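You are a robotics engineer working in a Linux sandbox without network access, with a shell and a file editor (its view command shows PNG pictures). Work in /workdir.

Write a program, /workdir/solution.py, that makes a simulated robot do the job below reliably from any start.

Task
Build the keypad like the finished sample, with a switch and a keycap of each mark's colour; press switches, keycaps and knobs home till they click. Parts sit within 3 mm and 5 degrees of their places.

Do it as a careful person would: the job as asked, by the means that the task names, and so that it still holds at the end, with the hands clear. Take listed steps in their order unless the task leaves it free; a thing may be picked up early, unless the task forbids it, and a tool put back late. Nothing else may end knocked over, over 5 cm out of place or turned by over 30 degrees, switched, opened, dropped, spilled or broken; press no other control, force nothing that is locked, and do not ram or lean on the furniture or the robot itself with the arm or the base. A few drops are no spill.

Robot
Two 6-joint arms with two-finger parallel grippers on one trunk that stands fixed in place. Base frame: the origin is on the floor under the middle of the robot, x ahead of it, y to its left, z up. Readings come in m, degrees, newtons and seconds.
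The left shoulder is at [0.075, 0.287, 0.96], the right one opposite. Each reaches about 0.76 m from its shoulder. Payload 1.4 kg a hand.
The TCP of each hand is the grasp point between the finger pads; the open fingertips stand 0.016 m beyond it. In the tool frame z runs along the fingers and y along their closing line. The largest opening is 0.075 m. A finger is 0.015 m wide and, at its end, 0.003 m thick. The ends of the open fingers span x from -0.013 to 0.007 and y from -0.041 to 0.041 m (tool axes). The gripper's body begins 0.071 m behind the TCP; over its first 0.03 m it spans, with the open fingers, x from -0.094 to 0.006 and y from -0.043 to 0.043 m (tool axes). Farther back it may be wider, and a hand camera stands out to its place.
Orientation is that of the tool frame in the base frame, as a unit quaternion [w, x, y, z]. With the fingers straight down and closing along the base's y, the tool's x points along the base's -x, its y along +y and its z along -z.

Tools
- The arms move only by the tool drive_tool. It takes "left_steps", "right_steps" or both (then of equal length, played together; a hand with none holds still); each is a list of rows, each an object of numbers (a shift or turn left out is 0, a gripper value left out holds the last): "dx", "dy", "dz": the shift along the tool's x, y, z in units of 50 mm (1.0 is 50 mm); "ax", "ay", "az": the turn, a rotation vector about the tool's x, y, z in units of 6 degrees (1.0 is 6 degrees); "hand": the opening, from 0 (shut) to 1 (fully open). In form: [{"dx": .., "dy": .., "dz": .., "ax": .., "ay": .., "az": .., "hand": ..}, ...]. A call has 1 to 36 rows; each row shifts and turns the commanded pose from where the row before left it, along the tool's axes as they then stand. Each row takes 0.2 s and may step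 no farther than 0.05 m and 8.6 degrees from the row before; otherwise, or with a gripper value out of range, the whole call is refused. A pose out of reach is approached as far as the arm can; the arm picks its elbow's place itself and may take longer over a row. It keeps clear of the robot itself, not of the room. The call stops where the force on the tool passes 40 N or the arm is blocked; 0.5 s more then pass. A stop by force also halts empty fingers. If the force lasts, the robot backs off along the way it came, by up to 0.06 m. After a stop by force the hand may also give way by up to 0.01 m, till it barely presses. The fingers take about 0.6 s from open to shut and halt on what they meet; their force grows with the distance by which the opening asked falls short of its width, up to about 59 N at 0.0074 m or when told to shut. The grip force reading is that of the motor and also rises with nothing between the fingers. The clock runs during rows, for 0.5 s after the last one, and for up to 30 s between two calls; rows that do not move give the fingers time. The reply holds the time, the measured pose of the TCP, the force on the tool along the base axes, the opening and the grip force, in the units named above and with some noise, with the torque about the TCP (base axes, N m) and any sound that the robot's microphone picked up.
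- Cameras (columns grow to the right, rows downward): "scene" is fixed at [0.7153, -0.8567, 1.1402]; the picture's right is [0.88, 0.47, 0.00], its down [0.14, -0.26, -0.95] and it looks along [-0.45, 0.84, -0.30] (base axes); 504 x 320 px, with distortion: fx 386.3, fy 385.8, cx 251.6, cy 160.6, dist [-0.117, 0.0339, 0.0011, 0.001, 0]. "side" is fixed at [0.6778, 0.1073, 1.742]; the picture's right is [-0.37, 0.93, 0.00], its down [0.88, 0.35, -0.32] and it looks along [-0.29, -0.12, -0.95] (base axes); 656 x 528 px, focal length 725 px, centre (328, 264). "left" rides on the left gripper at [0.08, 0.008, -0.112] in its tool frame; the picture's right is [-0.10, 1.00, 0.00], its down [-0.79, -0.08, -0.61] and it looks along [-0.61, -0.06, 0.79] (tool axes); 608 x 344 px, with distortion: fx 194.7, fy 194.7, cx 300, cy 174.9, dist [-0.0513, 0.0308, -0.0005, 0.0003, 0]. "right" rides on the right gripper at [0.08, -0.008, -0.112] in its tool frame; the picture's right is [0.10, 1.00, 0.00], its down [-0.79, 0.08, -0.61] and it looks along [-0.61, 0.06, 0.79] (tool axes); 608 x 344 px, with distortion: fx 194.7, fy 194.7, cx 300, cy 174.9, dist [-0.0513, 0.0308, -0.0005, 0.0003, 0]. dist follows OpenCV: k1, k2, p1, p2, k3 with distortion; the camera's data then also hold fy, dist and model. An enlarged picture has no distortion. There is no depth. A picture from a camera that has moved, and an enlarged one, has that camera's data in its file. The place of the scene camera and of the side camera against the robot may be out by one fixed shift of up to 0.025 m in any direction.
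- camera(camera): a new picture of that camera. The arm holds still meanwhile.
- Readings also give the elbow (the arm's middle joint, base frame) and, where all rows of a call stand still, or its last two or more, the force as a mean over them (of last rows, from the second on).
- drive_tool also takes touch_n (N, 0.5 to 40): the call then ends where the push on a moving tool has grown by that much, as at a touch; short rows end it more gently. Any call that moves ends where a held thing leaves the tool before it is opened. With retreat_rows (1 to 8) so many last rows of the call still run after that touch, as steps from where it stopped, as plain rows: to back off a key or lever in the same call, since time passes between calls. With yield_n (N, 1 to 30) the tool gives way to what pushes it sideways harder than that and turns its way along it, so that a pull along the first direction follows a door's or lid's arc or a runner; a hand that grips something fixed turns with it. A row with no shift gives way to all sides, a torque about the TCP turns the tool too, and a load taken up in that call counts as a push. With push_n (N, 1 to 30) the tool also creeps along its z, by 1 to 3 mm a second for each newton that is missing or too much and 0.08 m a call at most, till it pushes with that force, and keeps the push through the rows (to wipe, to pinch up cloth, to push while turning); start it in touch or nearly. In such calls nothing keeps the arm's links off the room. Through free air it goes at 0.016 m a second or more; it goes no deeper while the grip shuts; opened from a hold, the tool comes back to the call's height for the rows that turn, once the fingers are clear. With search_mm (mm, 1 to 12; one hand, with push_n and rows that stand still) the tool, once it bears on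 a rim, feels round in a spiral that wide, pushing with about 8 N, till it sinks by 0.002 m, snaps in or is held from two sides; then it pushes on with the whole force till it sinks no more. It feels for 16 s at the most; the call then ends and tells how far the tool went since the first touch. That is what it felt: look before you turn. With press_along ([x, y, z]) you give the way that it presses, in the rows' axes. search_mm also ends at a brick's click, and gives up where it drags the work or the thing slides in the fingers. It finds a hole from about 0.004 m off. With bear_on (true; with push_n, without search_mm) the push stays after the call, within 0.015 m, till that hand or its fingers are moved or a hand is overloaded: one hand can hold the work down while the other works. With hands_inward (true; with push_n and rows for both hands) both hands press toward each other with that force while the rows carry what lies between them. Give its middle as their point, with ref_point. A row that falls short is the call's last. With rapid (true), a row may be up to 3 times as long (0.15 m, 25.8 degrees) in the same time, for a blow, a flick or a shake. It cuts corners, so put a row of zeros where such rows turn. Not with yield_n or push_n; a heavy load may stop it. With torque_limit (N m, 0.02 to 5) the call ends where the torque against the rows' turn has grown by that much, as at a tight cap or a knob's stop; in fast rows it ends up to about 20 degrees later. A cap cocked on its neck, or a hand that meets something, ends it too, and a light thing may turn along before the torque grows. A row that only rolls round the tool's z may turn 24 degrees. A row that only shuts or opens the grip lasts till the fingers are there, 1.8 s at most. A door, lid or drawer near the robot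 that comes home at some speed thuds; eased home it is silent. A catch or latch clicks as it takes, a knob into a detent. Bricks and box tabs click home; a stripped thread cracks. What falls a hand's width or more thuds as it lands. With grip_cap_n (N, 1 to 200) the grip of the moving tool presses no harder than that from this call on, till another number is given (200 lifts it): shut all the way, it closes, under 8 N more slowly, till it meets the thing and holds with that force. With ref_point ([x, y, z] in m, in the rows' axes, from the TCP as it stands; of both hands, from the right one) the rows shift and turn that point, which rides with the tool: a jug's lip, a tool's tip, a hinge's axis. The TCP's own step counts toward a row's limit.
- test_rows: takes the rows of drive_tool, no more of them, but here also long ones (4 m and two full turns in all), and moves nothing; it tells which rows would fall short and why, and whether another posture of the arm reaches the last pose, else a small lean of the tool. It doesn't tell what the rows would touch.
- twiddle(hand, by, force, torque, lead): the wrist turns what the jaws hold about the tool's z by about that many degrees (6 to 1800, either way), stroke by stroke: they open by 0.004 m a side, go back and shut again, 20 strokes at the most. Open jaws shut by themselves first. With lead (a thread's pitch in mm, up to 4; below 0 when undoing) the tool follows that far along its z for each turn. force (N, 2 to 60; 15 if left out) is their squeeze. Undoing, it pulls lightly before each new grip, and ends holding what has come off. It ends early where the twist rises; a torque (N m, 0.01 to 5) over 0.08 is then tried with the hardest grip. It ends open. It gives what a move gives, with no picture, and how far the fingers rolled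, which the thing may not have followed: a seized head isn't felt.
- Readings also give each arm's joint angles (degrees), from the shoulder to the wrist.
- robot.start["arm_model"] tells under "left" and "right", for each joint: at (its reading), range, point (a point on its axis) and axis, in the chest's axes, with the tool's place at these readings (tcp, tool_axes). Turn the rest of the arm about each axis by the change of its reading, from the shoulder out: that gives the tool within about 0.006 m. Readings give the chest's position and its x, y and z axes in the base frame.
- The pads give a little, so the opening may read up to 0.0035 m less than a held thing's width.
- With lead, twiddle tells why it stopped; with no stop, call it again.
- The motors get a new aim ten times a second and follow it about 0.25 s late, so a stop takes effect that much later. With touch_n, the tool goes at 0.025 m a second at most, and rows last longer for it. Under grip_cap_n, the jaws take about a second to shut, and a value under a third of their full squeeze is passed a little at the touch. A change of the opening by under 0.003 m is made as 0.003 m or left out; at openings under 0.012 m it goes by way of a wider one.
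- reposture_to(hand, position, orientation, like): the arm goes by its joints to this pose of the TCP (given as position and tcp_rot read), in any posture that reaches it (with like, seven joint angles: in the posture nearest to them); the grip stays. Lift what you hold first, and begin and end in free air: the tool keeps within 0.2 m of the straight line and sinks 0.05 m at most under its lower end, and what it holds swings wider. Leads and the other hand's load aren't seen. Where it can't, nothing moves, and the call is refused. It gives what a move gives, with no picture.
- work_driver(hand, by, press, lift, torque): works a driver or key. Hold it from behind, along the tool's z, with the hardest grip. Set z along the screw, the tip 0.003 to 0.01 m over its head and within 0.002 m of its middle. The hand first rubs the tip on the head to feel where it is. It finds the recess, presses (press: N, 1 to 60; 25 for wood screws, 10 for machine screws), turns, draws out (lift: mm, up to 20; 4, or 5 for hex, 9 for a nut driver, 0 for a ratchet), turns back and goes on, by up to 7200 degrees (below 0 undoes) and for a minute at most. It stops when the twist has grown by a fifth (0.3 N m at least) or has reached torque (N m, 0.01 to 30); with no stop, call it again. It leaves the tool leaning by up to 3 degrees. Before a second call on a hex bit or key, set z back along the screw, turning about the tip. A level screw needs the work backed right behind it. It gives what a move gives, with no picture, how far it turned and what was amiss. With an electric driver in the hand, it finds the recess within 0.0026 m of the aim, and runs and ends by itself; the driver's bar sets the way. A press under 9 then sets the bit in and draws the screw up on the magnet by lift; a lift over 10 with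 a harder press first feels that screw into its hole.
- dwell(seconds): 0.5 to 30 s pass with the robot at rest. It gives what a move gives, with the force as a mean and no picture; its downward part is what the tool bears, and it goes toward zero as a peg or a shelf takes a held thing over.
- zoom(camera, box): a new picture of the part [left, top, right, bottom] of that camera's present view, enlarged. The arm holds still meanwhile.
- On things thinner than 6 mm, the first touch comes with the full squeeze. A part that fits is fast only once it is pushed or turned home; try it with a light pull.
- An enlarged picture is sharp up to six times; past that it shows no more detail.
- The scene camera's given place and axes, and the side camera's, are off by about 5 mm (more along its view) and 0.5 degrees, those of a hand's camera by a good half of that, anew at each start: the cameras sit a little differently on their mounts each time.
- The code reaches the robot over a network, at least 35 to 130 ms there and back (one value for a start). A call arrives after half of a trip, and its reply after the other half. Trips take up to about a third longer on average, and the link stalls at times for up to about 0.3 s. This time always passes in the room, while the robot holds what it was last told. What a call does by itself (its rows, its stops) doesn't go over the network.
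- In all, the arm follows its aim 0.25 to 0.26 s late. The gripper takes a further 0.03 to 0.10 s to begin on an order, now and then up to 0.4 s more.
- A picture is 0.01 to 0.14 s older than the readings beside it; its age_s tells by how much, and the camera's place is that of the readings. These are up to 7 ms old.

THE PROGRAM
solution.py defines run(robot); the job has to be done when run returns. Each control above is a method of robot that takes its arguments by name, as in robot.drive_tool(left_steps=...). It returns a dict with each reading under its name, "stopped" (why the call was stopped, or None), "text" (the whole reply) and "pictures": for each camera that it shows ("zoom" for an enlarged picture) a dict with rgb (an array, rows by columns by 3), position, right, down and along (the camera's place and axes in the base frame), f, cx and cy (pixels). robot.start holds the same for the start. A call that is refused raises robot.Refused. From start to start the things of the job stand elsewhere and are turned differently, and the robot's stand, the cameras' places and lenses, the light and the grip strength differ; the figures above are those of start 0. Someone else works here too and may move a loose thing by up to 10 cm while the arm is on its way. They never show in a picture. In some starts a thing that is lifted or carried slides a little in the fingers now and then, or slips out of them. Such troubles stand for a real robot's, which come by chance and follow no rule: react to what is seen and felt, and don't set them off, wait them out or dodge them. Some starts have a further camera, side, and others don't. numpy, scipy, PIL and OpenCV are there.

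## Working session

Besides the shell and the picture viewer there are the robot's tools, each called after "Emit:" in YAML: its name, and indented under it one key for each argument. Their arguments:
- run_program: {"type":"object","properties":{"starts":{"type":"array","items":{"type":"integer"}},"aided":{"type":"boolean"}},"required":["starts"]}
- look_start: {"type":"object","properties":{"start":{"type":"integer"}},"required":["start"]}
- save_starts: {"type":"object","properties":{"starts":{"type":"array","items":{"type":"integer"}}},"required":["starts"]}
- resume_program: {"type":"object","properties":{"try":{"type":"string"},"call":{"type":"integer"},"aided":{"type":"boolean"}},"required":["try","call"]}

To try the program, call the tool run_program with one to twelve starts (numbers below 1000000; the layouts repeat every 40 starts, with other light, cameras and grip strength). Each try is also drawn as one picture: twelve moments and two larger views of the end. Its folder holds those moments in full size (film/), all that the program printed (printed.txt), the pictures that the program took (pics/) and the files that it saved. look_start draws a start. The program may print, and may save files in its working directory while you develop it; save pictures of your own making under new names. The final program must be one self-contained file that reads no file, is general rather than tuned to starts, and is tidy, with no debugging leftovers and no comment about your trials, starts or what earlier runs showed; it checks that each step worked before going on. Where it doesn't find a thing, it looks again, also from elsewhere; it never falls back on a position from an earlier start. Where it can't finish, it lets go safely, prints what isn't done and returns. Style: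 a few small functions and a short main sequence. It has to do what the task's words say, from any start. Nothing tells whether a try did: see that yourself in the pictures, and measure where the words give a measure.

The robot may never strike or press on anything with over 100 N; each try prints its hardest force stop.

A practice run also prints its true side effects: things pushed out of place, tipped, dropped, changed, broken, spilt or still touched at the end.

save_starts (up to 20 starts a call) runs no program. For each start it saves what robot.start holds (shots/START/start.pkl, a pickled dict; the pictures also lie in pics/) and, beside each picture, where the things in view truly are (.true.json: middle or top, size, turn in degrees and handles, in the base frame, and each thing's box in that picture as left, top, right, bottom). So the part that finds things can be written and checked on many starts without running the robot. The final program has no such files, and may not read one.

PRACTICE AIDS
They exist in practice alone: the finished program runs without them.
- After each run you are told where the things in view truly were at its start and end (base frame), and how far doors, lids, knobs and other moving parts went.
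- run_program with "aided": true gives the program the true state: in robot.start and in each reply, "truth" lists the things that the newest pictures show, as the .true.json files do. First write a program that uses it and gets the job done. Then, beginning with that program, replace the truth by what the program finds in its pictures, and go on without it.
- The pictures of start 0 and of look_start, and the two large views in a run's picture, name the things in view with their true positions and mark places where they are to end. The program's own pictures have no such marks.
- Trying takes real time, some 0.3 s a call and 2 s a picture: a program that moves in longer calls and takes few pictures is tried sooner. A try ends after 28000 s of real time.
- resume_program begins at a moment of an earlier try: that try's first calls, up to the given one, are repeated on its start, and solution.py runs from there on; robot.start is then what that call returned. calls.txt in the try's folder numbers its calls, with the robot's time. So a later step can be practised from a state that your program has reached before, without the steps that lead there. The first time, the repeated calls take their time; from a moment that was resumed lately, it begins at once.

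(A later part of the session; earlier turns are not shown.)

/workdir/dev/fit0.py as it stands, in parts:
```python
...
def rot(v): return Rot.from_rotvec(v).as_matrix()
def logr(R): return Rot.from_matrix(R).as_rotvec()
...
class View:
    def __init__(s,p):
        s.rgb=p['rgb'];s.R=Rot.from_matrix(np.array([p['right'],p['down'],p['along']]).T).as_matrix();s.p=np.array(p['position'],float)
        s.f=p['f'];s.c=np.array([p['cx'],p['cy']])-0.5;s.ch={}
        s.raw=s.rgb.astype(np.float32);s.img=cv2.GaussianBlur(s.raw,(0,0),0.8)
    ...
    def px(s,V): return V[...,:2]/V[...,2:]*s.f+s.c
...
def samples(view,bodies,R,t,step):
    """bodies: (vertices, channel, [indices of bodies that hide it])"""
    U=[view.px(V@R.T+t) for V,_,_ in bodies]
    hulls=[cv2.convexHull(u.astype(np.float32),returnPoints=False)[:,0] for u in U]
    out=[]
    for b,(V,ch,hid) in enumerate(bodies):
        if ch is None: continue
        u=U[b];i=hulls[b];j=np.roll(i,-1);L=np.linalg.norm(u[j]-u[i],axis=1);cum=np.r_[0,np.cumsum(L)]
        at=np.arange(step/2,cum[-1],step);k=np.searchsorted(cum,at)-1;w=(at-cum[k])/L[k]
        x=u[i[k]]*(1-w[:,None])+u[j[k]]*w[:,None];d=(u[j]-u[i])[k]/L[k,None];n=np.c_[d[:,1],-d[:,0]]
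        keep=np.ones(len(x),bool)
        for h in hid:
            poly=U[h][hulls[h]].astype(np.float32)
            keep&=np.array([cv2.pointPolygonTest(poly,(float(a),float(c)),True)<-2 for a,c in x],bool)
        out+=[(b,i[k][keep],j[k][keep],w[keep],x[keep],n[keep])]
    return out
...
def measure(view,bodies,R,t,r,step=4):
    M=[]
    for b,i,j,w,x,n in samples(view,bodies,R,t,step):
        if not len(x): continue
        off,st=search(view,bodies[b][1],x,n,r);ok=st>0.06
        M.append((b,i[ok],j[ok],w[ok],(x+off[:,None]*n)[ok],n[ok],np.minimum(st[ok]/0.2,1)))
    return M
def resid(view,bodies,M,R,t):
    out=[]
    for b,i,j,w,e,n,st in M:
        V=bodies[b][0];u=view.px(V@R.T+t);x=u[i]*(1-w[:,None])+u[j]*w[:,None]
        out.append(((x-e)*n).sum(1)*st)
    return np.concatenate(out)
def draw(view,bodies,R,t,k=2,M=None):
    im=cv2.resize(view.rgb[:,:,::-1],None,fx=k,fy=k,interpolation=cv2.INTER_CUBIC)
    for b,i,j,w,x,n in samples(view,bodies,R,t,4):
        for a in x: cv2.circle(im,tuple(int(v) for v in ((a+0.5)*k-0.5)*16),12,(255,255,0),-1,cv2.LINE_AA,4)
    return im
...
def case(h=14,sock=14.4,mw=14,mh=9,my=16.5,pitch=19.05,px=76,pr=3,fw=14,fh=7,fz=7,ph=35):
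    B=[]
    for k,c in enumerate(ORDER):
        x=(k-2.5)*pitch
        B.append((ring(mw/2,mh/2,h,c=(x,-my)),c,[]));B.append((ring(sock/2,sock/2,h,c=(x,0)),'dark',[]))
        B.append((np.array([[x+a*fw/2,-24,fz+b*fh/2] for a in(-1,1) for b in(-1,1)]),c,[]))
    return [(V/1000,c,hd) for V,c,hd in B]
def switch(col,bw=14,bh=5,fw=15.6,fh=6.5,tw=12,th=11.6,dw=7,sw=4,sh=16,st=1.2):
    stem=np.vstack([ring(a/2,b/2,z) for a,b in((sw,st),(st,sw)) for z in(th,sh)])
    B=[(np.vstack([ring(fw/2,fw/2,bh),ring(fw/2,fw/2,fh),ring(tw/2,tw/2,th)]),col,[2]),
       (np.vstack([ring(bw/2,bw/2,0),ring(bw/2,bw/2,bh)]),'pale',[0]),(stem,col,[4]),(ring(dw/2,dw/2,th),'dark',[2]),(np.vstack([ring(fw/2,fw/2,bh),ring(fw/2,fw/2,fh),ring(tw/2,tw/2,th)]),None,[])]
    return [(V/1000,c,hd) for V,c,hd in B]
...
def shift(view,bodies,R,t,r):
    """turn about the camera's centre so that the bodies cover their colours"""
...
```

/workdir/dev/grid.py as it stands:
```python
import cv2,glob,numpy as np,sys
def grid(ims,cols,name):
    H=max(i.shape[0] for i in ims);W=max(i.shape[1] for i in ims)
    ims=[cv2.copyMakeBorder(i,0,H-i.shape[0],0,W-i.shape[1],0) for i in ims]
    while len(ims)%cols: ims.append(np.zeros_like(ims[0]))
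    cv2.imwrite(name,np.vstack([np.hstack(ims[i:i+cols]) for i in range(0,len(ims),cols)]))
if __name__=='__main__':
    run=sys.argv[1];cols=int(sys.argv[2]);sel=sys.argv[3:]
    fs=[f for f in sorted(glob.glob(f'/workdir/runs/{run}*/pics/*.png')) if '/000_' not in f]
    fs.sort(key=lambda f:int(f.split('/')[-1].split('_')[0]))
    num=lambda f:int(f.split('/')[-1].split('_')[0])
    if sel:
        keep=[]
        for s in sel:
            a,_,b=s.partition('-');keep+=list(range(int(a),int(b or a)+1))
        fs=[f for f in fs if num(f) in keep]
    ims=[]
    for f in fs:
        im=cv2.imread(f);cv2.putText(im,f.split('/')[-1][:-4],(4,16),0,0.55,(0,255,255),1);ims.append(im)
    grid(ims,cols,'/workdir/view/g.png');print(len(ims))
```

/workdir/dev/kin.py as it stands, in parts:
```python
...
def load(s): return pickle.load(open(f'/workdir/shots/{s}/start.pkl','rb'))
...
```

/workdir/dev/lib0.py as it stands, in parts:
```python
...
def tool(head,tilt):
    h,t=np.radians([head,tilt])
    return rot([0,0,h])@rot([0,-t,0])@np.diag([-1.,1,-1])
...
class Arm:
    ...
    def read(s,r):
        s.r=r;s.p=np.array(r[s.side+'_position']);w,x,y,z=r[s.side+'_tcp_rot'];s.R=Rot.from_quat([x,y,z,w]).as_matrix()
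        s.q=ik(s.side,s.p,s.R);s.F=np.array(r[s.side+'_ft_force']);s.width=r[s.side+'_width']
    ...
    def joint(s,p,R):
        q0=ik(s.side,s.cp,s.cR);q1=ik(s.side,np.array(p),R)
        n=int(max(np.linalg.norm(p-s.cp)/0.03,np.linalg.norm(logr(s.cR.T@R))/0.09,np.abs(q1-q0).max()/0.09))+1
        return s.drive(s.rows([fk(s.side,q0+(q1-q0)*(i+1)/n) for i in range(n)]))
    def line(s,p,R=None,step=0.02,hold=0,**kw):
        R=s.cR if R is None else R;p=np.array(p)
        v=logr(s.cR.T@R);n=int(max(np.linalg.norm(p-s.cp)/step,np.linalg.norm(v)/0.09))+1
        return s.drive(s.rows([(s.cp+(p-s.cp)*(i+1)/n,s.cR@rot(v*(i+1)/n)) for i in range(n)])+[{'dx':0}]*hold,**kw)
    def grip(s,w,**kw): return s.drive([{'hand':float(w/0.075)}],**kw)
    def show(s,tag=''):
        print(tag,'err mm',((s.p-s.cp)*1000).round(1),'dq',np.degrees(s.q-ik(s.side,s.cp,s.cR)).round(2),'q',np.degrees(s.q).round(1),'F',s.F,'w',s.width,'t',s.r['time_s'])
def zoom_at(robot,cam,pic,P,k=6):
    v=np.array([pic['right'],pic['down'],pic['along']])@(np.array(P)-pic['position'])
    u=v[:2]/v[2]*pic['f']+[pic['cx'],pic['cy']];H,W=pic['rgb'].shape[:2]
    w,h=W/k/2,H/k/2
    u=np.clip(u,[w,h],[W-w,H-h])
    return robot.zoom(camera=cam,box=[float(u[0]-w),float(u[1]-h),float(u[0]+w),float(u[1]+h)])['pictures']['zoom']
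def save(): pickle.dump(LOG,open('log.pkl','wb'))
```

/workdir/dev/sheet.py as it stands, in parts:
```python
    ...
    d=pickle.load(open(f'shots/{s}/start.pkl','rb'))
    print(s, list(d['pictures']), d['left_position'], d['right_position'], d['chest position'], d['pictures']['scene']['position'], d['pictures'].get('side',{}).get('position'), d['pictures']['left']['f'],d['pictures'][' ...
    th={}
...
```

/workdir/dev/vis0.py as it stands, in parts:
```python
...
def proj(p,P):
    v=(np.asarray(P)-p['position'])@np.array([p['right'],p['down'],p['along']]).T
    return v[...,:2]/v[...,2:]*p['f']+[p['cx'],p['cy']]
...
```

```bash
cd /workdir/dev; cat >> fit0.py <<'E'
def refine(view,bodies,R,t,radii=(10,7,5,3,3),srot=0.05,spos=0.01,step=3):
    R0,t0=R.copy(),t.copy()
    for r in radii:
        M=measure(view,bodies,R,t,r,step)
        for _ in range(3):
            e=resid(view,bodies,M,R,t)
            J=np.array([(resid(view,bodies,M,rot(d[:3])@R,t+d[3:])-e)/1e-5 for d in np.eye(6)*1e-5]).T
            w=1/(1+(e/max(0.3,r/6))**2)/0.8**2
            P=np.diag([srot**-2]*3+[spos**-2]*3);x0=np.r_[logr(R@R0.T),t-t0]
            H=J.T@(J*w[:,None])+P;d=-np.linalg.solve(H,J.T@(w*e)+P@x0)
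            R,t=rot(d[:3])@R,t+d[3:]
    return R,t,(len(e),round(float(np.mean(np.abs(e)<0.5)),2))
SW=dict(bw=13.9,bh=4.45,fw=15.6,fh=6.35,tw=13.26,th=10.66,dw=7.2,sw=4.1,sh=14.45)
CAP=dict(bw=18,mw=17.27,tw=14.7,h=9.35,r0=1.4,r1=1.9)
CASE=dict(sock=14.44,mw=14.09,mh=9.09,my=16.45,fw=14.1,fh=6.2,fz=6.9)
E
cat > lib1.py <<'E'
from lib0 import *
from fit0 import *
class Hand(Arm):
    def __init__(s,robot,side):
        super().__init__(robot,side);v=View(robot.start['pictures'][side]);s.v0=v
        s.mR=s.R.T@v.R;s.mp=s.R.T@(v.p-s.p);s.n=0
    def zoom(s,P,k=6):
        c=(s.R@s.mR).T@(np.array(P)-s.p-s.R@s.mp);u=s.v0.px(c);w,h=304/k,172/k
        u=np.clip(u,[w,h],[608-w,344-h])
        r=s.robot.zoom(camera=s.side,box=[float(u[0]-w),float(u[1]-h),float(u[0]+w),float(u[1]+h)])
        return View(r['pictures']['zoom'])
    def fit(s,v,bodies,Rw,pw,tag,sh=130,**kw):
        R,t=v.R.T@Rw,v.R.T@(np.array(pw)-v.p)
        if sh: R,t=shift(v,bodies,R,t,sh)
        R,t,q=refine(v,bodies,R,t,**kw);s.n+=1
        cv2.imwrite(f'fit_{s.side[0]}{s.n:03d}_{tag}.png',draw(v,bodies,R,t,1))
        return v.R@R,v.R@t+v.p,q
    def settle(s,p,R,tol=0.0004,n=6,**kw):
        p=np.array(p)
        for i in range(n):
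            e=p-s.p;w=logr(R@s.R.T)
            if np.linalg.norm(e)<tol and np.linalg.norm(w)<0.008: break
            s.line(s.cp+e,rot(w)@s.cR,**kw)
        print('  settle',i,((s.p-p)*1000).round(1),np.degrees(logr(s.R@R.T)).round(1))
def yawR(y): return rot([0,0,np.radians(y)])
def deg(R): return np.degrees(logr(R)).round(1)
E
cat > e3.py <<'E'
import sys; sys.path.insert(0,'/workdir/dev')
from lib1 import *
def run(robot):
    a=Hand(robot,'left');P=robot.start['pictures']
    a.joint(np.array([0.5,0.36,0.95]),tool(20,30))
    a.joint(np.array([0.52,0.42,0.95]),tool(118,0));a.grip(0)
    zoom_at(robot,'scene',P['scene'],a.p,6)
    a.joint(np.array([0.56,0.42,0.95]),tool(28,25));a.grip(0.02)
    zoom_at(robot,'scene',P['scene'],a.p,6)
    a.joint(np.array([0.42,0.2,0.87]),tool(0,15))
    a.line([0.385,0.145,0.80],tool(0,5));a.grip(0.016)
    a.zoom(a.p+a.R[:,2]*0.008)
    a.line([0.40,0.07,0.80],tool(0,5));a.grip(0.05)
    a.zoom(a.p+a.R[:,2]*0.008,5)
    a.grip(0.03)
    # green switch
    Rw,pw=yawR(-64+90),np.array([0.455,0.076,0.75]);B=switch('green',**SW)
    G=tool(0,20)
    Rw,pw=yawR(-176+180),np.array([0.394,0.266,0.75]);B=switch('yellow',**SW)
    a.line([0.39,0.26,0.82],Rw@G)
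    for h in(0.02,0.01):
        a.settle(pw+Rw@(np.array([0,0,0.005+h])-G@[0,0,0.016]),Rw@G,tol=0.001)
        v=a.zoom(pw+[0,0,0.008]);Rw,pw,q=a.fit(v,B,Rw,pw,'sw');print(deg(Rw),pw,q)
    for i in range(14):
        a.line(a.cp-[0,0,0.002],hold=2);print(i,a.p,((a.p-a.cp)*1000).round(1),a.r.get('left_mean force'))
        if (a.p-a.cp)[2]>0.009: break
    v=a.zoom(pw+[0,0,0.008]);Rw,pw,q=a.fit(v,B,Rw,pw,'sw');print(deg(Rw),pw,q,'in tool',a.R.T@(pw-a.p))
    zoom_at(robot,'scene',P['scene'],[0.394,0.266,0.76],6)
    a.line(a.cp+[0,0,0.010]);a.show()
    a.grip(0);a.show();print(a.r['left_grasp_force'])
    v=a.zoom(pw+[0,0,0.008]);Rw,pw,q=a.fit(v,B,Rw,pw,'sw');print(deg(Rw),pw,q,'in tool',a.R.T@(pw-a.p))
    Rh,ph=a.R.T@Rw,a.R.T@(pw-a.p)
    zoom_at(robot,'scene',P['scene'],[0.394,0.266,0.76],6)
    a.line(a.cp+[0,0,0.04]);a.show()
    v=a.zoom(a.p+a.R@ph);Rw,pw,q=a.fit(v,B,a.R@Rh,a.p+a.R@ph,'held');print(deg(G@a.R.T@Rw),q,'in tool',a.R.T@(pw-a.p))
    zoom_at(robot,'scene',P['scene'],a.p,6)
    save()
E
cat > show.py <<'E'
import cv2,glob,sys,os
from grid import grid
d=sorted(glob.glob('/workdir/runs/*'))[-1] if sys.argv[1]=='-' else glob.glob(f'/workdir/runs/{sys.argv[1]}*')[0]
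cols=int(sys.argv[2]);fs=[]
for p in sys.argv[3:]: fs+=[f for f in sorted(glob.glob(d+'/'+p)) if '/000_' not in f or '000' in p]
ims=[]
for f in fs:
    im=cv2.imread(f);k=min(1,608/im.shape[1],346/im.shape[0])*float(os.environ.get('K',1));im=cv2.resize(im,None,fx=k,fy=k,interpolation=cv2.INTER_AREA)
    cv2.putText(im,f.split('/')[-1][:-4],(4,16),0,0.55,(0,255,255),1);ims.append(im)
grid(ims,cols,'/workdir/view/g.png');print(d,len(ims))
E
cp e3.py ../solution.py
```

```text
(no output)
```

Emit:
run_program:
  starts: [12]

```text
start 12: the program ran to its end; ended at 46 s after 41 calls; force stops 0; side effects: kp switch yellow is still touched; picture: runs/007_start12/film.png
truly, at the start (base frame, m): keypad case middle [0.52, 0.07, 0.768], turned -90.0 degrees; keypad bezel middle [0.405, 0.07, 0.754], turned -90.0 degrees; green key switch middle [0.455, 0.076, 0.758], turned -64.0 degrees; green keycap middle [0.594, -0.094, 0.755], turned -81.0 degrees; red key switch middle [0.42, 0.402, 0.758], turned -45.0 degrees; red keycap middle [0.569, -0.165, 0.755], turned -166.0 degrees; blue key switch middle [0.458, 0.026, 0.758], turned 21.0 degrees; blue keycap middle [0.499, -0.077, 0.755], turned 17.0 degrees; yellow key switch middle [0.394, 0.266, 0.758], turned -176.0 degrees; yellow keycap middle [0.417, -0.079, 0.755], turned 64.0 degrees; purple key switch middle [0.45, 0.273, 0.758], turned -144.0 degrees; purple keycap middle [0.573, -0.024, 0.755], turned -126.0 degrees; orange key switch middle [0.397, 0.204, 0.758], turned -49.0 degrees; orange keycap middle [0.453, -0.027, 0.755], turned -1.0 degrees; brass knob middle [0.545, -0.075, 0.758], turned -105.0 degrees; brass knob middle [0.413, -0.211, 0.758], turned -152.0 degrees
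truly, at the end (base frame, m): keypad case middle [0.52, 0.07, 0.768], turned -90.0 degrees; keypad bezel middle [0.405, 0.07, 0.754], turned -90.0 degrees; green key switch middle [0.455, 0.076, 0.758], turned -64.0 degrees; green keycap middle [0.594, -0.094, 0.755], turned -81.0 degrees; red key switch middle [0.42, 0.402, 0.758], turned -45.0 degrees; red keycap middle [0.569, -0.165, 0.755], turned -166.0 degrees; blue key switch middle [0.458, 0.026, 0.758], turned 21.0 degrees; blue keycap middle [0.499, -0.077, 0.755], turned 17.0 degrees; yellow key switch middle [0.39, 0.269, 0.794], turned -176.0 degrees; yellow keycap middle [0.417, -0.079, 0.755], turned 64.0 degrees; purple key switch middle [0.45, 0.273, 0.758], turned -144.0 degrees; purple keycap middle [0.573, -0.024, 0.755], turned -126.0 degrees; orange key switch middle [0.397, 0.204, 0.758], turned -49.0 degrees; orange keycap middle [0.453, -0.027, 0.755], turned -1.0 degrees; brass knob middle [0.545, -0.075, 0.758], turned -105.0 degrees; brass knob middle [0.413, -0.211, 0.758], turned -152.0 degrees
  settle 2 [ 0.5 -0.   0.5] [-0.  -0.3  0.1]
[-0.8 -1.1  5.2] [0.3967 0.2679 0.7517] (230, 0.93)
  settle 1 [-0.4  0.   0.6] [-0.1  0.3 -0.3]
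[-0.7 -1.2  5.2] [0.3965 0.2672 0.7515] (234, 0.86)
0 [0.3896 0.2677 0.7791] [ 0.4 -0.   1.9] [1.67, -0.11, 1.04]
1 [0.3905 0.2673 0.7774] [ 1.3 -0.4  2.2] [-0.61, 0.05, 1.93]
2 [0.3901 0.2673 0.7753] [ 0.9 -0.4  2.1] [0.57, -0.25, 1.5]
3 [0.3895 0.2678 0.7733] [0.3 0.1 2.1] [-1.19, -0.32, 1.4]
4 [0.3902 0.2674 0.7715] [ 1.  -0.3  2.3] [-0.32, 0.06, 1.99]
5 [0.3901 0.2674 0.7694] [ 0.9 -0.3  2.2] [0.8, 0.07, 1.59]
6 [0.39   0.2676 0.7679] [ 0.8 -0.1  2.7] [-1.49, -0.15, 2.72]
7 [0.39   0.2675 0.7677] [ 0.8 -0.2  4.5] [-2.48, 0.31, 4.51]
8 [0.39   0.2674 0.7675] [ 0.8 -0.3  6.3] [-3.64, 0.44, 6.55]
9 [0.3901 0.2672 0.7674] [ 0.9 -0.5  8.2] [-3.74, 0.36, 8.87]
10 [0.3902 0.2672 0.7673] [ 1.  -0.5 10.1] [-4.47, 0.5, 10.37]
[-0.7 -1.3  5.2] [0.3965 0.2674 0.751 ] (247, 0.82) in tool [-0.0001 -0.      0.0175]
 err mm [ 0.9 -0.8  0.8] dq [-0.26 -0.13  0.   -0.14  0.25  0.06] q [ -5.8  23.6 130.4   5.2   2.8 -10.2] F [-1.2  0.7  2.1] w 0.0299 t 43.1
 err mm [ 1.  -0.6  0.9] dq [-0.22 -0.14 -0.02 -0.1   0.26 -0.02] q [ -5.8  23.6 130.4   5.2   2.8 -10.3] F [0.2 0.2 0. ] w 0.0143 t 44.1
51.0
[-0.2 -1.2  5.6] [0.396  0.2708 0.7518] (240, 0.72) in tool [0.0001 0.0035 0.0173]
 err mm [-2.3  0.2 -2.5] dq [-0.16  0.12  0.54 -0.44  0.29  0.04] q [ -5.7  16.9 128.4  14.4   2.9 -10.2] F [ 0.  -0.1 -2.4] w 0.0143 t 45.6
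[ 0.6 -0.3  0.8] (244, 0.68) in tool [-0.0001  0.0035  0.0175]
```

```bash
cd /workdir/dev; python3 show.py - 3 'pics/*.png'; head -12 $(ls -d ../runs/* | tail -1)/printed.txt
```

```text
/workdir/runs/007_start12 12
  settle 2 [ 0.5 -0.   0.5] [-0.  -0.3  0.1]
[-0.8 -1.1  5.2] [0.3967 0.2679 0.7517] (230, 0.93)
  settle 1 [-0.4  0.   0.6] [-0.1  0.3 -0.3]
[-0.7 -1.2  5.2] [0.3965 0.2672 0.7515] (234, 0.86)
0 [0.3896 0.2677 0.7791] [ 0.4 -0.   1.9] [1.67, -0.11, 1.04]
1 [0.3905 0.2673 0.7774] [ 1.3 -0.4  2.2] [-0.61, 0.05, 1.93]
2 [0.3901 0.2673 0.7753] [ 0.9 -0.4  2.1] [0.57, -0.25, 1.5]
3 [0.3895 0.2678 0.7733] [0.3 0.1 2.1] [-1.19, -0.32, 1.4]
4 [0.3902 0.2674 0.7715] [ 1.  -0.3  2.3] [-0.32, 0.06, 1.99]
5 [0.3901 0.2674 0.7694] [ 0.9 -0.3  2.2] [0.8, 0.07, 1.59]
6 [0.39   0.2676 0.7679] [ 0.8 -0.1  2.7] [-1.49, -0.15, 2.72]
7 [0.39   0.2675 0.7677] [ 0.8 -0.2  4.5] [-2.48, 0.31, 4.51]
```

View /workdir/view/g.png

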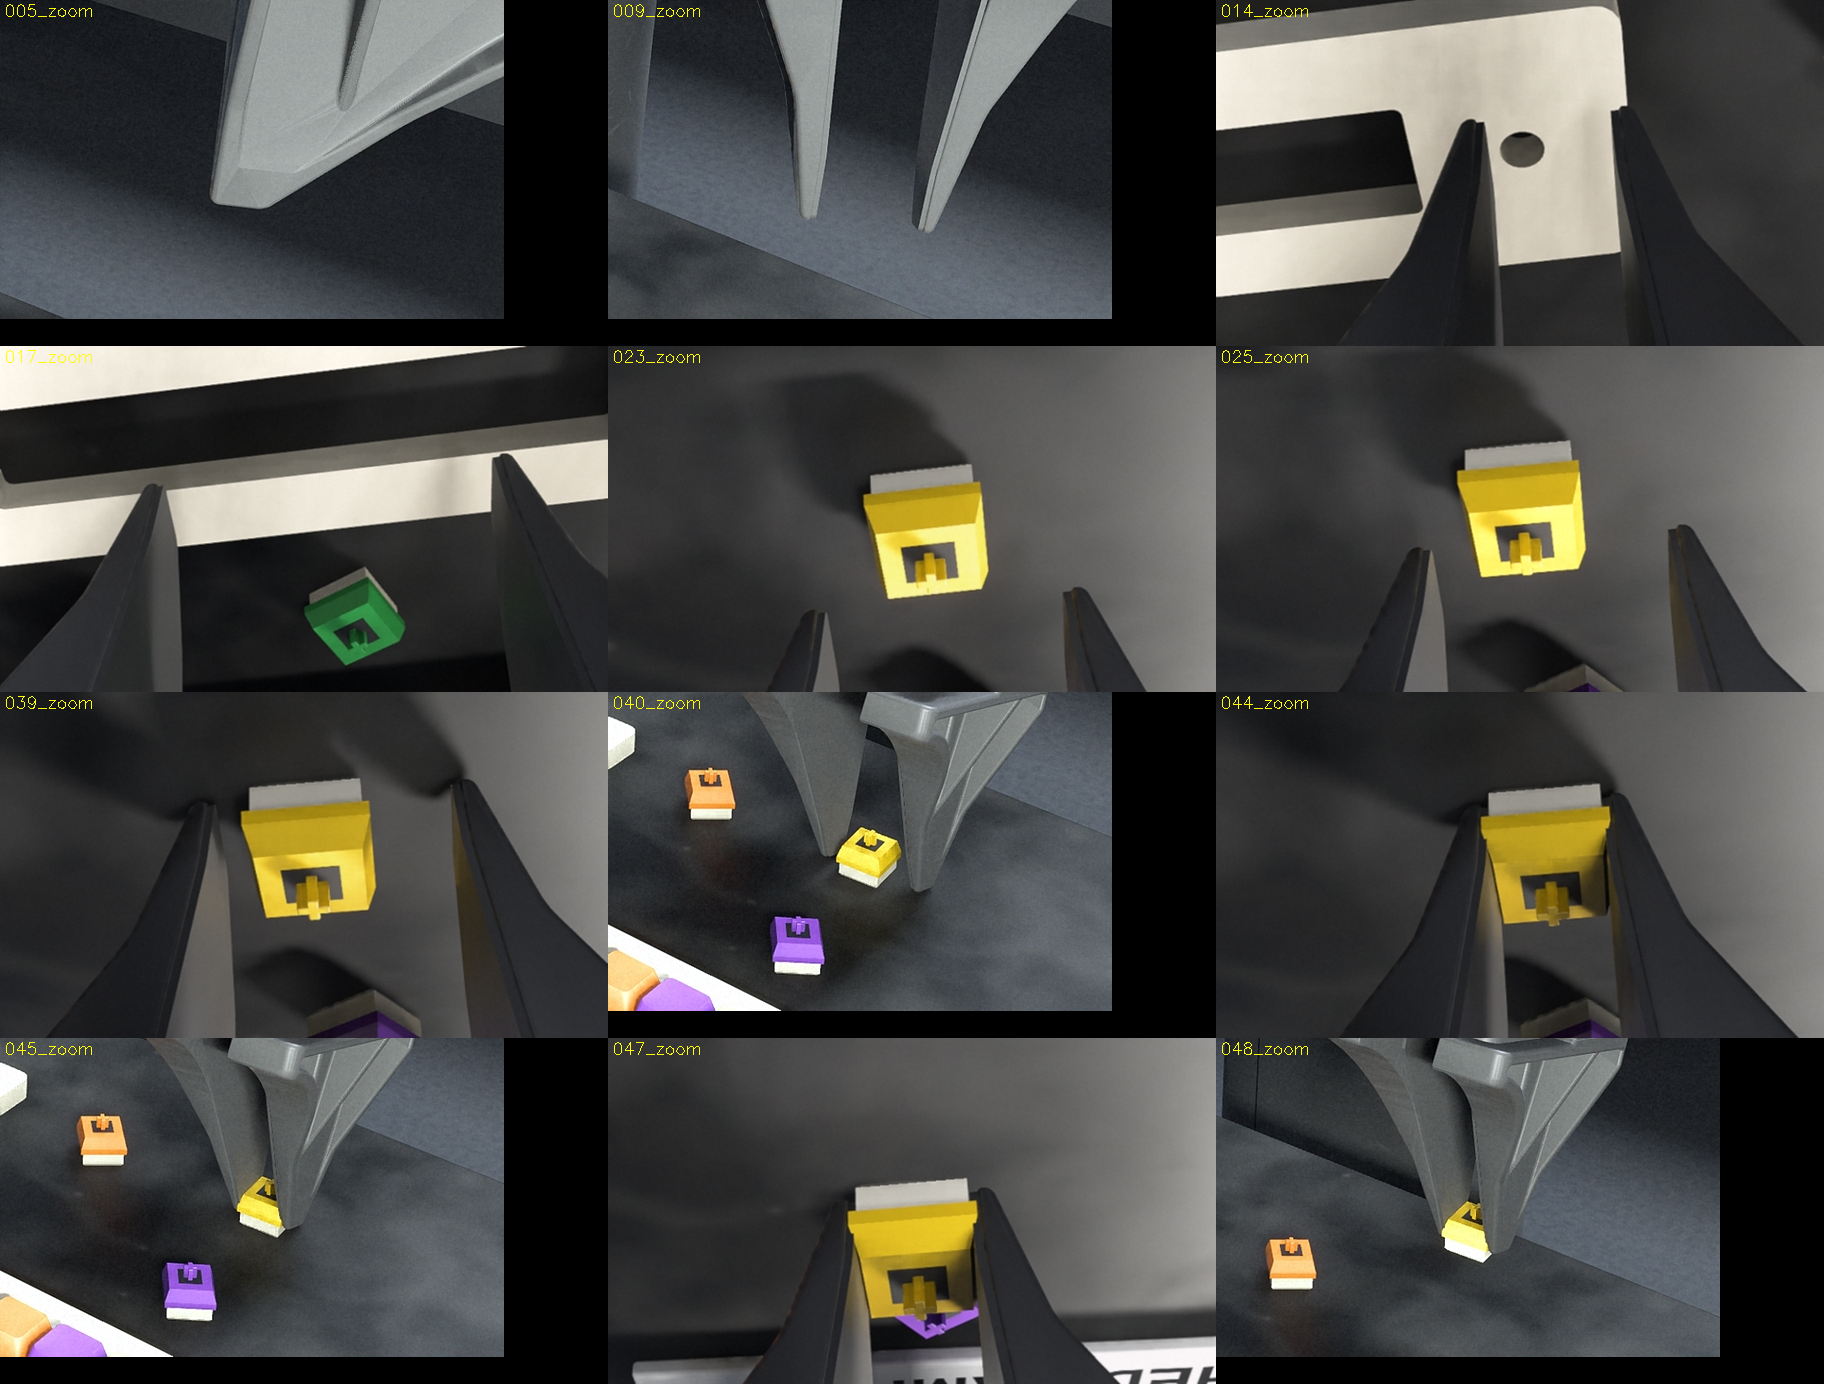

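```bash
cd /workdir/dev; cat > fing.py <<'E'
from lib1 import *; from vis0 import pic,proj; from grid import grid
L=pickle.load(open(glob.glob('/workdir/runs/007*/log.pkl')[0],'rb')) if 0 else pickle.load(open('/workdir/runs/007_start12/log.pkl','rb'))
def pose(l):
    w,x,y,z=l['left_tcp_rot'];return Rot.from_quat([x,y,z,w]).as_matrix(),np.array(l['left_position'])
ims=[]
for n,li,ax in((5,2,0),(9,4,1)):
    p=pic('007',n);R,t=pose(L[li]);print(t,L[li]['left_width'])
    Q=rot(np.radians([-0.46,0.07,0.45]));p['position']=p['position']+np.array([-10.3,-3.5,-14])/1000
    for k in('right','down','along'):p[k]=Q@p[k]
    Z,X=np.meshgrid(np.arange(-20,25,0.05),np.arange(-25,25,0.05),indexing='ij')
    P=np.zeros(Z.shape+(3,));P[...,2]=Z/1000;P[...,ax]=X/1000
    u=proj(p,P@R.T+t).astype(np.float32);im=cv2.remap(p['rgb'],u[...,0],u[...,1],cv2.INTER_CUBIC)[:,:,::-1].copy()
    for z in range(-20,25,5): cv2.line(im,(0,(z+20)*20),(999,(z+20)*20),(0,200,200),1);cv2.putText(im,str(z),(2,(z+20)*20-2),0,0.5,(0,255,255))
    for x in range(-25,25,5): cv2.line(im,((x+25)*20,0),((x+25)*20,899),(0,200,200),1);cv2.putText(im,str(x),((x+25)*20+2,895),0,0.5,(0,255,255))
    ims.append(im)
grid(ims,2,'/workdir/view/g.png')
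E
python3 fing.py
```

```text
[0.5182 0.4185 0.9479] 0.0
[0.559  0.4204 0.9482] 0.02
```

View /workdir/view/g.png

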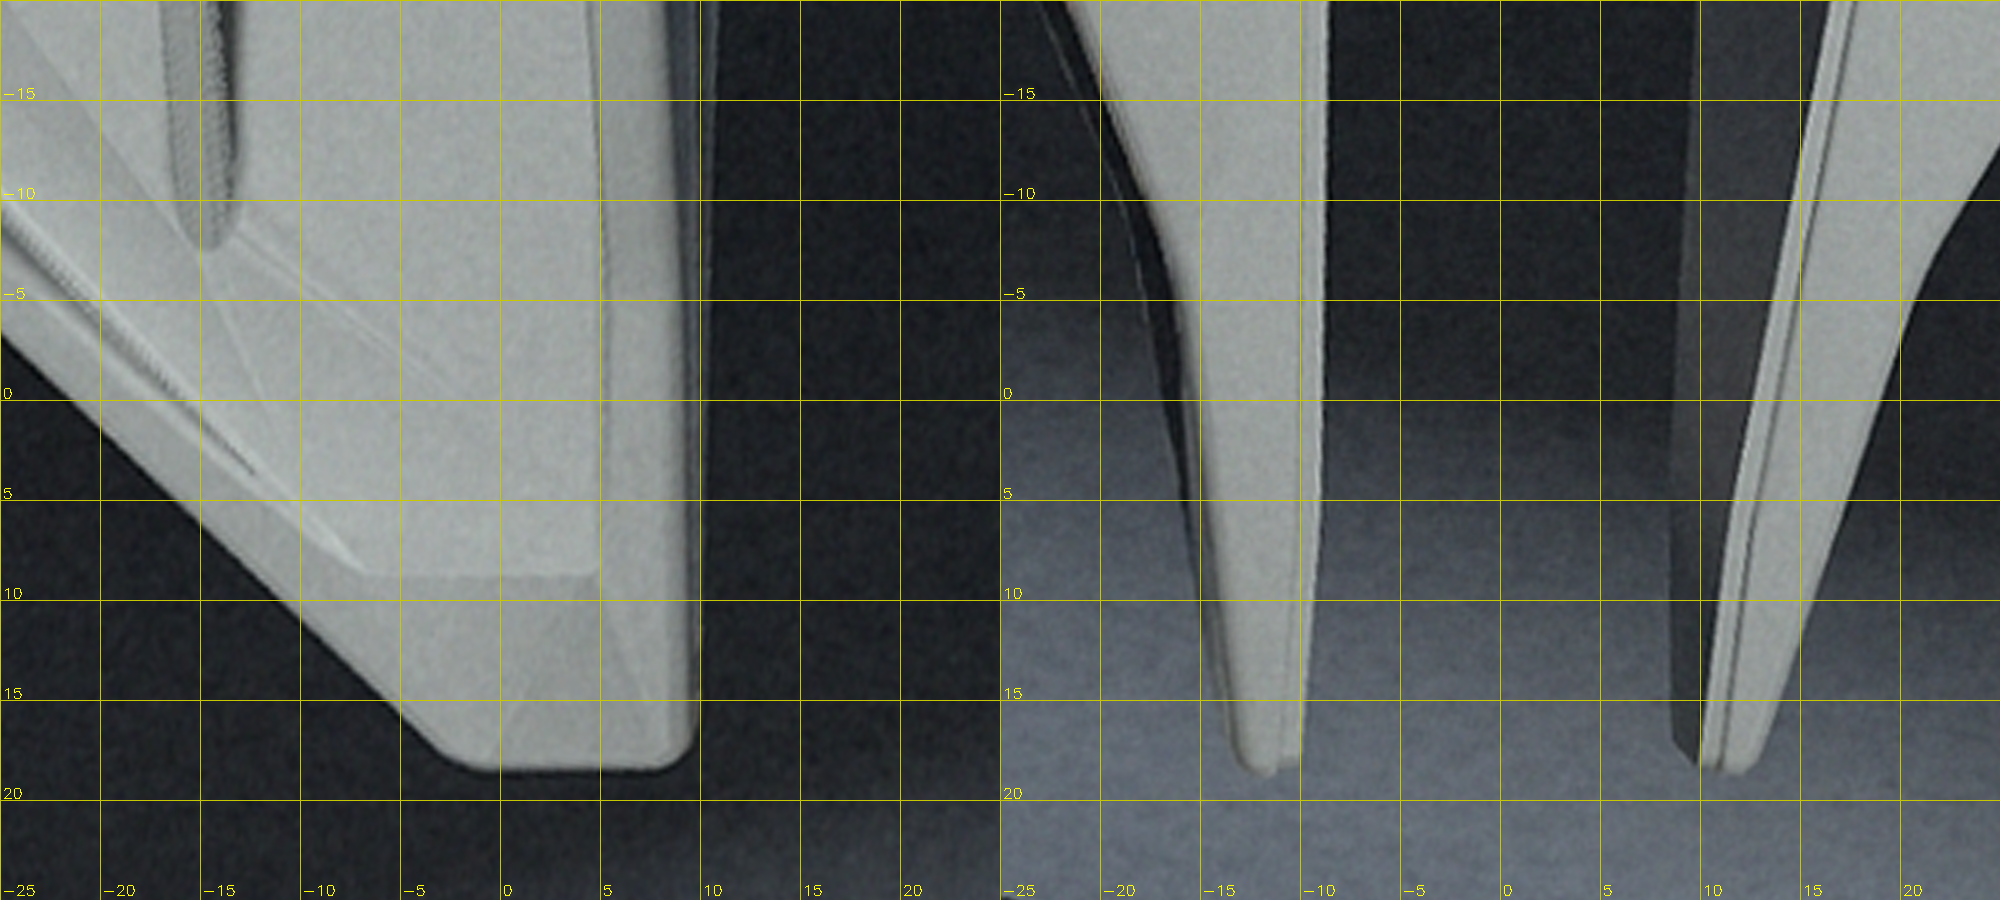

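```bash
cd /workdir/dev; python3 - <<'E'
s=open('fit0.py').read()
s=s.replace("        out+=[(b,","        if getattr(view,'mask',None) is not None: keep&=cv2.remap(view.mask,x[:,:1].astype(np.float32),x[:,1:].astype(np.float32),cv2.INTER_NEAREST)[:,0]==0 if len(x) else keep\n        out+=[(b,")
open('fit0.py','w').write(s)
E
cat >> lib1.py <<'E'
def finger(w,sg):
    P=[(7,15,3),(6,16,2.7),(-4,16,2.7),(-5.5,15,3),(7,-7,6.6),(-28,-7,6.6),(7,-30,17),(-50,-30,17)]
    return np.array([[x,sg*(w*500+k*t),z] for x,z,t in P for k in(0,1)])/1000
def mask(a,v,extra=()):
    m=np.zeros(v.rgb.shape[:2],np.uint8)
    for V in [(finger(a.width,sg)+a.off)@a.R.T+a.p for sg in(-1,1)]+list(extra):
        cv2.fillConvexPoly(m,cv2.convexHull(v.px((V-v.p)@v.R).astype(np.int32)),1)
    v.mask=cv2.dilate(m,np.ones((13,13),np.uint8))
def pick(a,B,pw,yaw,tilt,tip,op=0.03,xo=0.0,cap=None):
    """tip: height of the fingers' lowest corner over the part's foot"""
    Rw=yawR(yaw);pw=np.array(pw);G=tool(0,tilt);th=np.radians(tilt)
    low=np.array([0.0062,0,0.0156])+a.off;back=0.005*np.cos(th)**4+xo
    goal=lambda h:(pw+Rw@(np.array([-back,0,tip+h])-G@low),Rw@G)
    a.joint(goal(0.06)[0],goal(0)[1]);a.grip(op)
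    for h in(0.025,0.012,0):
        a.settle(*goal(h),tol=0.001 if h else 0.0005)
        if h: v=a.zoom(pw+[0,0,0.008]);Rw,pw,q=a.fit(v,B,Rw,pw,'part');print('part',deg(Rw),pw,q)
    a.grip(0,**({'grip_cap_n':cap} if cap else {}));print('grip',a.width,a.r[a.side+'_grasp_force'])
    a.B=B;a.Rh,a.ph=a.R.T@Rw,a.R.T@(pw-a.p)
    a.line(a.cp+[0,0,0.05]);held(a);print('held',deg(G@a.Rh),(a.ph*1000).round(1))
def held(a,v=None,**kw):
    v=v or a.zoom(a.p+a.R@a.ph);v.mask=None
    Rw,pw,q=a.fit(v,a.B,a.R@a.Rh,a.p+a.R@a.ph,'held',**{'sh':40,**kw})
    Rh,ph=a.R.T@Rw,a.R.T@(pw-a.p);print('  held moved',((ph-a.ph)*1000).round(1),deg(Rh@a.Rh.T),q);a.Rh,a.ph=Rh,ph
def seecase(a,C,at,k=4,holding=True,B=None):
    v=a.zoom(C[1]+C[0]@at,k)
    mask(a,v,[np.vstack([b[0] for b in a.B])@(a.R@a.Rh).T+a.p+a.R@a.ph] if holding else [])
    Rw,pw,q=a.fit(v,B or case(**CASE),*C,'case',sh=60);C[:]=Rw,pw
    return v,q
def rel(a,C,at,yaw):
    return ((C[0].T@(a.p+a.R@a.ph-C[1])-at)*1000).round(2),deg(C[0].T@a.R@a.Rh@yawR(-yaw))
def place_goal(a,C,at,yaw):
    R=C[0]@yawR(yaw)@a.Rh.T;return C[1]+C[0]@at-R@a.ph,R
def sound(r): return [l for l in r['text'].split('\n') if not l.startswith(('left_','right_','chest','time_s'))]
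E
cat > e4.py <<'E'
import sys; sys.path.insert(0,'/workdir/dev')
from lib1 import *
def run(robot):
    a=Hand(robot,'left');P=robot.start['pictures'];a.off=np.array([0,0.0035,0])
    pick(a,switch('yellow',**SW),[0.394,0.266,0.75],4,22,0.003)
    C=[yawR(-90),np.array([0.52,0.07,0.75])];at=np.array([0.5*0.01905,0,0.014]);up=np.array([0,0,1.])
    a.line(a.cp+[0,0,0.02])
    a.joint(*place_goal(a,C,at+0.04*up,90))
    for h in(0.02,0.008,0.003,0.003):
        a.settle(*place_goal(a,C,at+h*up,90),tol=0.001 if h>0.005 else 0.0003)
        v,q=seecase(a,C,at);print(h,deg(C[0]),C[1],q,rel(a,C,at,90))
    held(a,v,sh=0)
    for i in range(12):
        a.line(a.cp-[0,0,0.002],hold=2);v,q=seecase(a,C,at);held(a,v,sh=0)
        print(i,rel(a,C,at,90),((a.p-a.cp)*1000).round(1),a.r.get('left_mean force'),sound(a.r))
        if (a.p-a.cp)[2]>0.008: break
    zoom_at(robot,'scene',P['scene'],[0.52,0.07,0.77],6)
    a.line(a.cp+[0,0,0.007]);a.grip(0.019);a.line(a.cp+[0,0,0.03])
    zoom_at(robot,'scene',P['scene'],[0.52,0.07,0.77],6)
    a.grip(0);a.show()
    v,q=seecase(a,C,at,holding=False);Rw,pw,q=a.fit(v,a.B,C[0]@yawR(90),C[1]+C[0]@(at-0.003*up),'sw',sh=0);print('lies',C[0].T@(pw-C[1])-at,deg(C[0].T@Rw@yawR(-90)),q)
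    a.Rh=tool(0,22).T;a.ph=np.array([0.004,0,0.016])+a.off
    a.settle(*place_goal(a,C,at+0.016*up,90))
    for i in range(22):
        a.line(a.cp-[0,0,0.002],hold=2)
        print(i,rel(a,C,at,90)[0],((a.p-a.cp)*1000).round(1),a.r.get('left_mean force'),sound(a.r))
        if (a.p-a.cp)[2]>0.028: break
    zoom_at(robot,'scene',P['scene'],[0.52,0.07,0.77],6)
    a.line(a.p+[0,0,0.03],step=0.01)
    v,q=seecase(a,C,at,holding=False);Rw,pw,q=a.fit(v,a.B,C[0]@yawR(90),C[1]+C[0]@(at-0.003*up),'sw',sh=0);print('lies',C[0].T@(pw-C[1])-at,deg(C[0].T@Rw@yawR(-90)),q)
    zoom_at(robot,'scene',P['scene'],[0.52,0.07,0.77],6)
    save()
E
cp e4.py ../solution.py
```

```text
(no output)
```

Emit:
run_program:
  starts: [12]

```text
start 12: the program ran to its end; ended at 91 s after 99 calls; force stops 0; side effects: none; picture: runs/008_start12/film.png
truly, at the start (base frame, m): keypad case middle [0.52, 0.07, 0.768], turned -90.0 degrees; keypad bezel middle [0.405, 0.07, 0.754], turned -90.0 degrees; green key switch middle [0.455, 0.076, 0.758], turned -64.0 degrees; green keycap middle [0.594, -0.094, 0.755], turned -81.0 degrees; red key switch middle [0.42, 0.402, 0.758], turned -45.0 degrees; red keycap middle [0.569, -0.165, 0.755], turned -166.0 degrees; blue key switch middle [0.458, 0.026, 0.758], turned 21.0 degrees; blue keycap middle [0.499, -0.077, 0.755], turned 17.0 degrees; yellow key switch middle [0.394, 0.266, 0.758], turned -176.0 degrees; yellow keycap middle [0.417, -0.079, 0.755], turned 64.0 degrees; purple key switch middle [0.45, 0.273, 0.758], turned -144.0 degrees; purple keycap middle [0.573, -0.024, 0.755], turned -126.0 degrees; orange key switch middle [0.397, 0.204, 0.758], turned -49.0 degrees; orange keycap middle [0.453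, -0.027, 0.755], turned -1.0 degrees; brass knob middle [0.545, -0.075, 0.758], turned -105.0 degrees; brass knob middle [0.413, -0.211, 0.758], turned -152.0 degrees
truly, at the end (base frame, m): keypad case middle [0.52, 0.07, 0.768], turned -90.0 degrees; keypad bezel middle [0.405, 0.07, 0.754], turned -90.0 degrees; green key switch middle [0.455, 0.076, 0.758], turned -64.0 degrees; green keycap middle [0.594, -0.094, 0.755], turned -81.0 degrees; red key switch middle [0.42, 0.402, 0.758], turned -45.0 degrees; red keycap middle [0.569, -0.165, 0.755], turned -166.0 degrees; blue key switch middle [0.458, 0.026, 0.758], turned 21.0 degrees; blue keycap middle [0.499, -0.077, 0.755], turned 17.0 degrees; yellow key switch middle [0.52, 0.06, 0.77], turned 179.0 degrees; yellow keycap middle [0.417, -0.079, 0.755], turned 64.0 degrees; purple key switch middle [0.45, 0.273, 0.758], turned -144.0 degrees; purple keycap middle [0.573, -0.024, 0.755], turned -126.0 degrees; orange key switch middle [0.397, 0.204, 0.758], turned -49.0 degrees; orange keycap middle [0.453, -0.027, 0.755], turned -1.0 degrees; brass knob middle [0.545, -0.075, 0.758], turned -105.0 degrees; brass knob middle [0.413, -0.211, 0.758], turned -152.0 degrees
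[1.38, -0.94, 0.81] ["left joints allow a turn about the tool's z of: [150.0, -90.0]"]
3 [ 0.85  1.97 13.73] [0.3 1.1 1.3] [0.16, 0.1, 0.7] ["left joints allow a turn about the tool's z of: [150.0, -90.0]"]
4 [ 1.3   2.69 13.61] [1.  0.7 3.2] [-1.79, 1.15, 1.06] ["left joints allow a turn about the tool's z of: [150.0, -90.0]"]
5 [ 1.61  3.07 12.68] [1.4 0.4 4.3] [-0.13, 0.37, 0.47] ["left joints allow a turn about the tool's z of: [150.0, -90.0]"]
6 [ 1.58  3.09 11.59] [1.4 0.4 5.2] [0.68, -0.25, 1.69] ["left joints allow a turn about the tool's z of: [150.0, -90.0]"]
7 [1.63 3.25 9.48] [1.6 0.3 5.1] [0.03, 0.03, 0.94] ["left joints allow a turn about the tool's z of: [150.0, -90.0]"]
8 [1.89 3.74 7.77] [ 2.1 -0.   5.4] [0.92, -0.53, 1.4] ["left joints allow a turn about the tool's z of: [150.0, -90.0]"]
9 [1.99 3.88 7.87] [ 2.2 -0.1  7.5] [0.85, -0.37, 2.49] ["left joints allow a turn about the tool's z of: [150.0, -90.0]"]
10 [2.13 3.98 7.76] [ 2.3 -0.2  9.4] [0.21, -0.41, 3.22] ["left joints allow a turn about the tool's z of: [150.0, -90.0]"]
11 [2.12 3.97 7.56] [ 2.3 -0.2 11.2] [0.05, -0.34, 3.26] ["left joints allow a turn about the tool's z of: [150.0, -90.0]"]
12 [2.22 4.17 7.46] [ 2.5 -0.3 13.1] [-0.2, -0.03, 4.04] ["left joints allow a turn about the tool's z of: [150.0, -90.0]"]
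13 [2.36 4.82 7.15] [ 3.1 -0.4 14.8] [-0.65, -0.07, 5.67] ["left joints allow a turn about the tool's z of: [150.0, -90.0]"]
14 [2.46 5.11 7.04] [ 3.4 -0.5 16.7] [-0.34, 0.01, 5.45] ["left joints allow a turn about the tool's z of: [150.0, -90.0]"]
15 [2.49 5.64 6.43] [ 3.9 -0.5 18.1] [1.34, -1.18, 6.2] ["left joints allow a turn about the tool's z of: [150.0, -90.0]"]
16 [2.79 5.53 6.32] [ 3.8 -0.8 20. ] [0.87, -0.59, 6.55] ["left joints allow a turn about the tool's z of: [150.0, -90.0]"]
17 [3.7  8.02 2.77] [ 6.2 -1.7 18.5] [-0.02, -0.41, 3.46] ["left joints allow a turn about the tool's z of: [150.0, -90.0]"]
18 [ 4.52  9.48 -0.27] [ 7.6 -2.5 17.5] [0.65, -0.32, 4.91] ["left joints allow a turn about the tool's z of: [150.0, -90.0]"]
19 [ 4.51  9.48 -0.37] [ 7.6 -2.5 19.4] [0.69, -0.34, 4.93] ["left joints allow a turn about the tool's z of: [150.0, -90.0]"]
20 [ 4.51  9.45 -0.57] [ 7.6 -2.5 21.2] [-0.54, 0.02, 5.4] ["left joints allow a turn about the tool's z of: [150.0, -90.0]"]
21 [ 4.51  9.48 -0.67] [ 7.6 -2.5 23.1] [0.27, -0.16, 6.73] ["left joints allow a turn about the tool's z of: [150.0, -90.0]"]
lies [-0.0002  0.0002 -0.0034] [ 0.1  0.4 -0.6] (132, 0.87)
```

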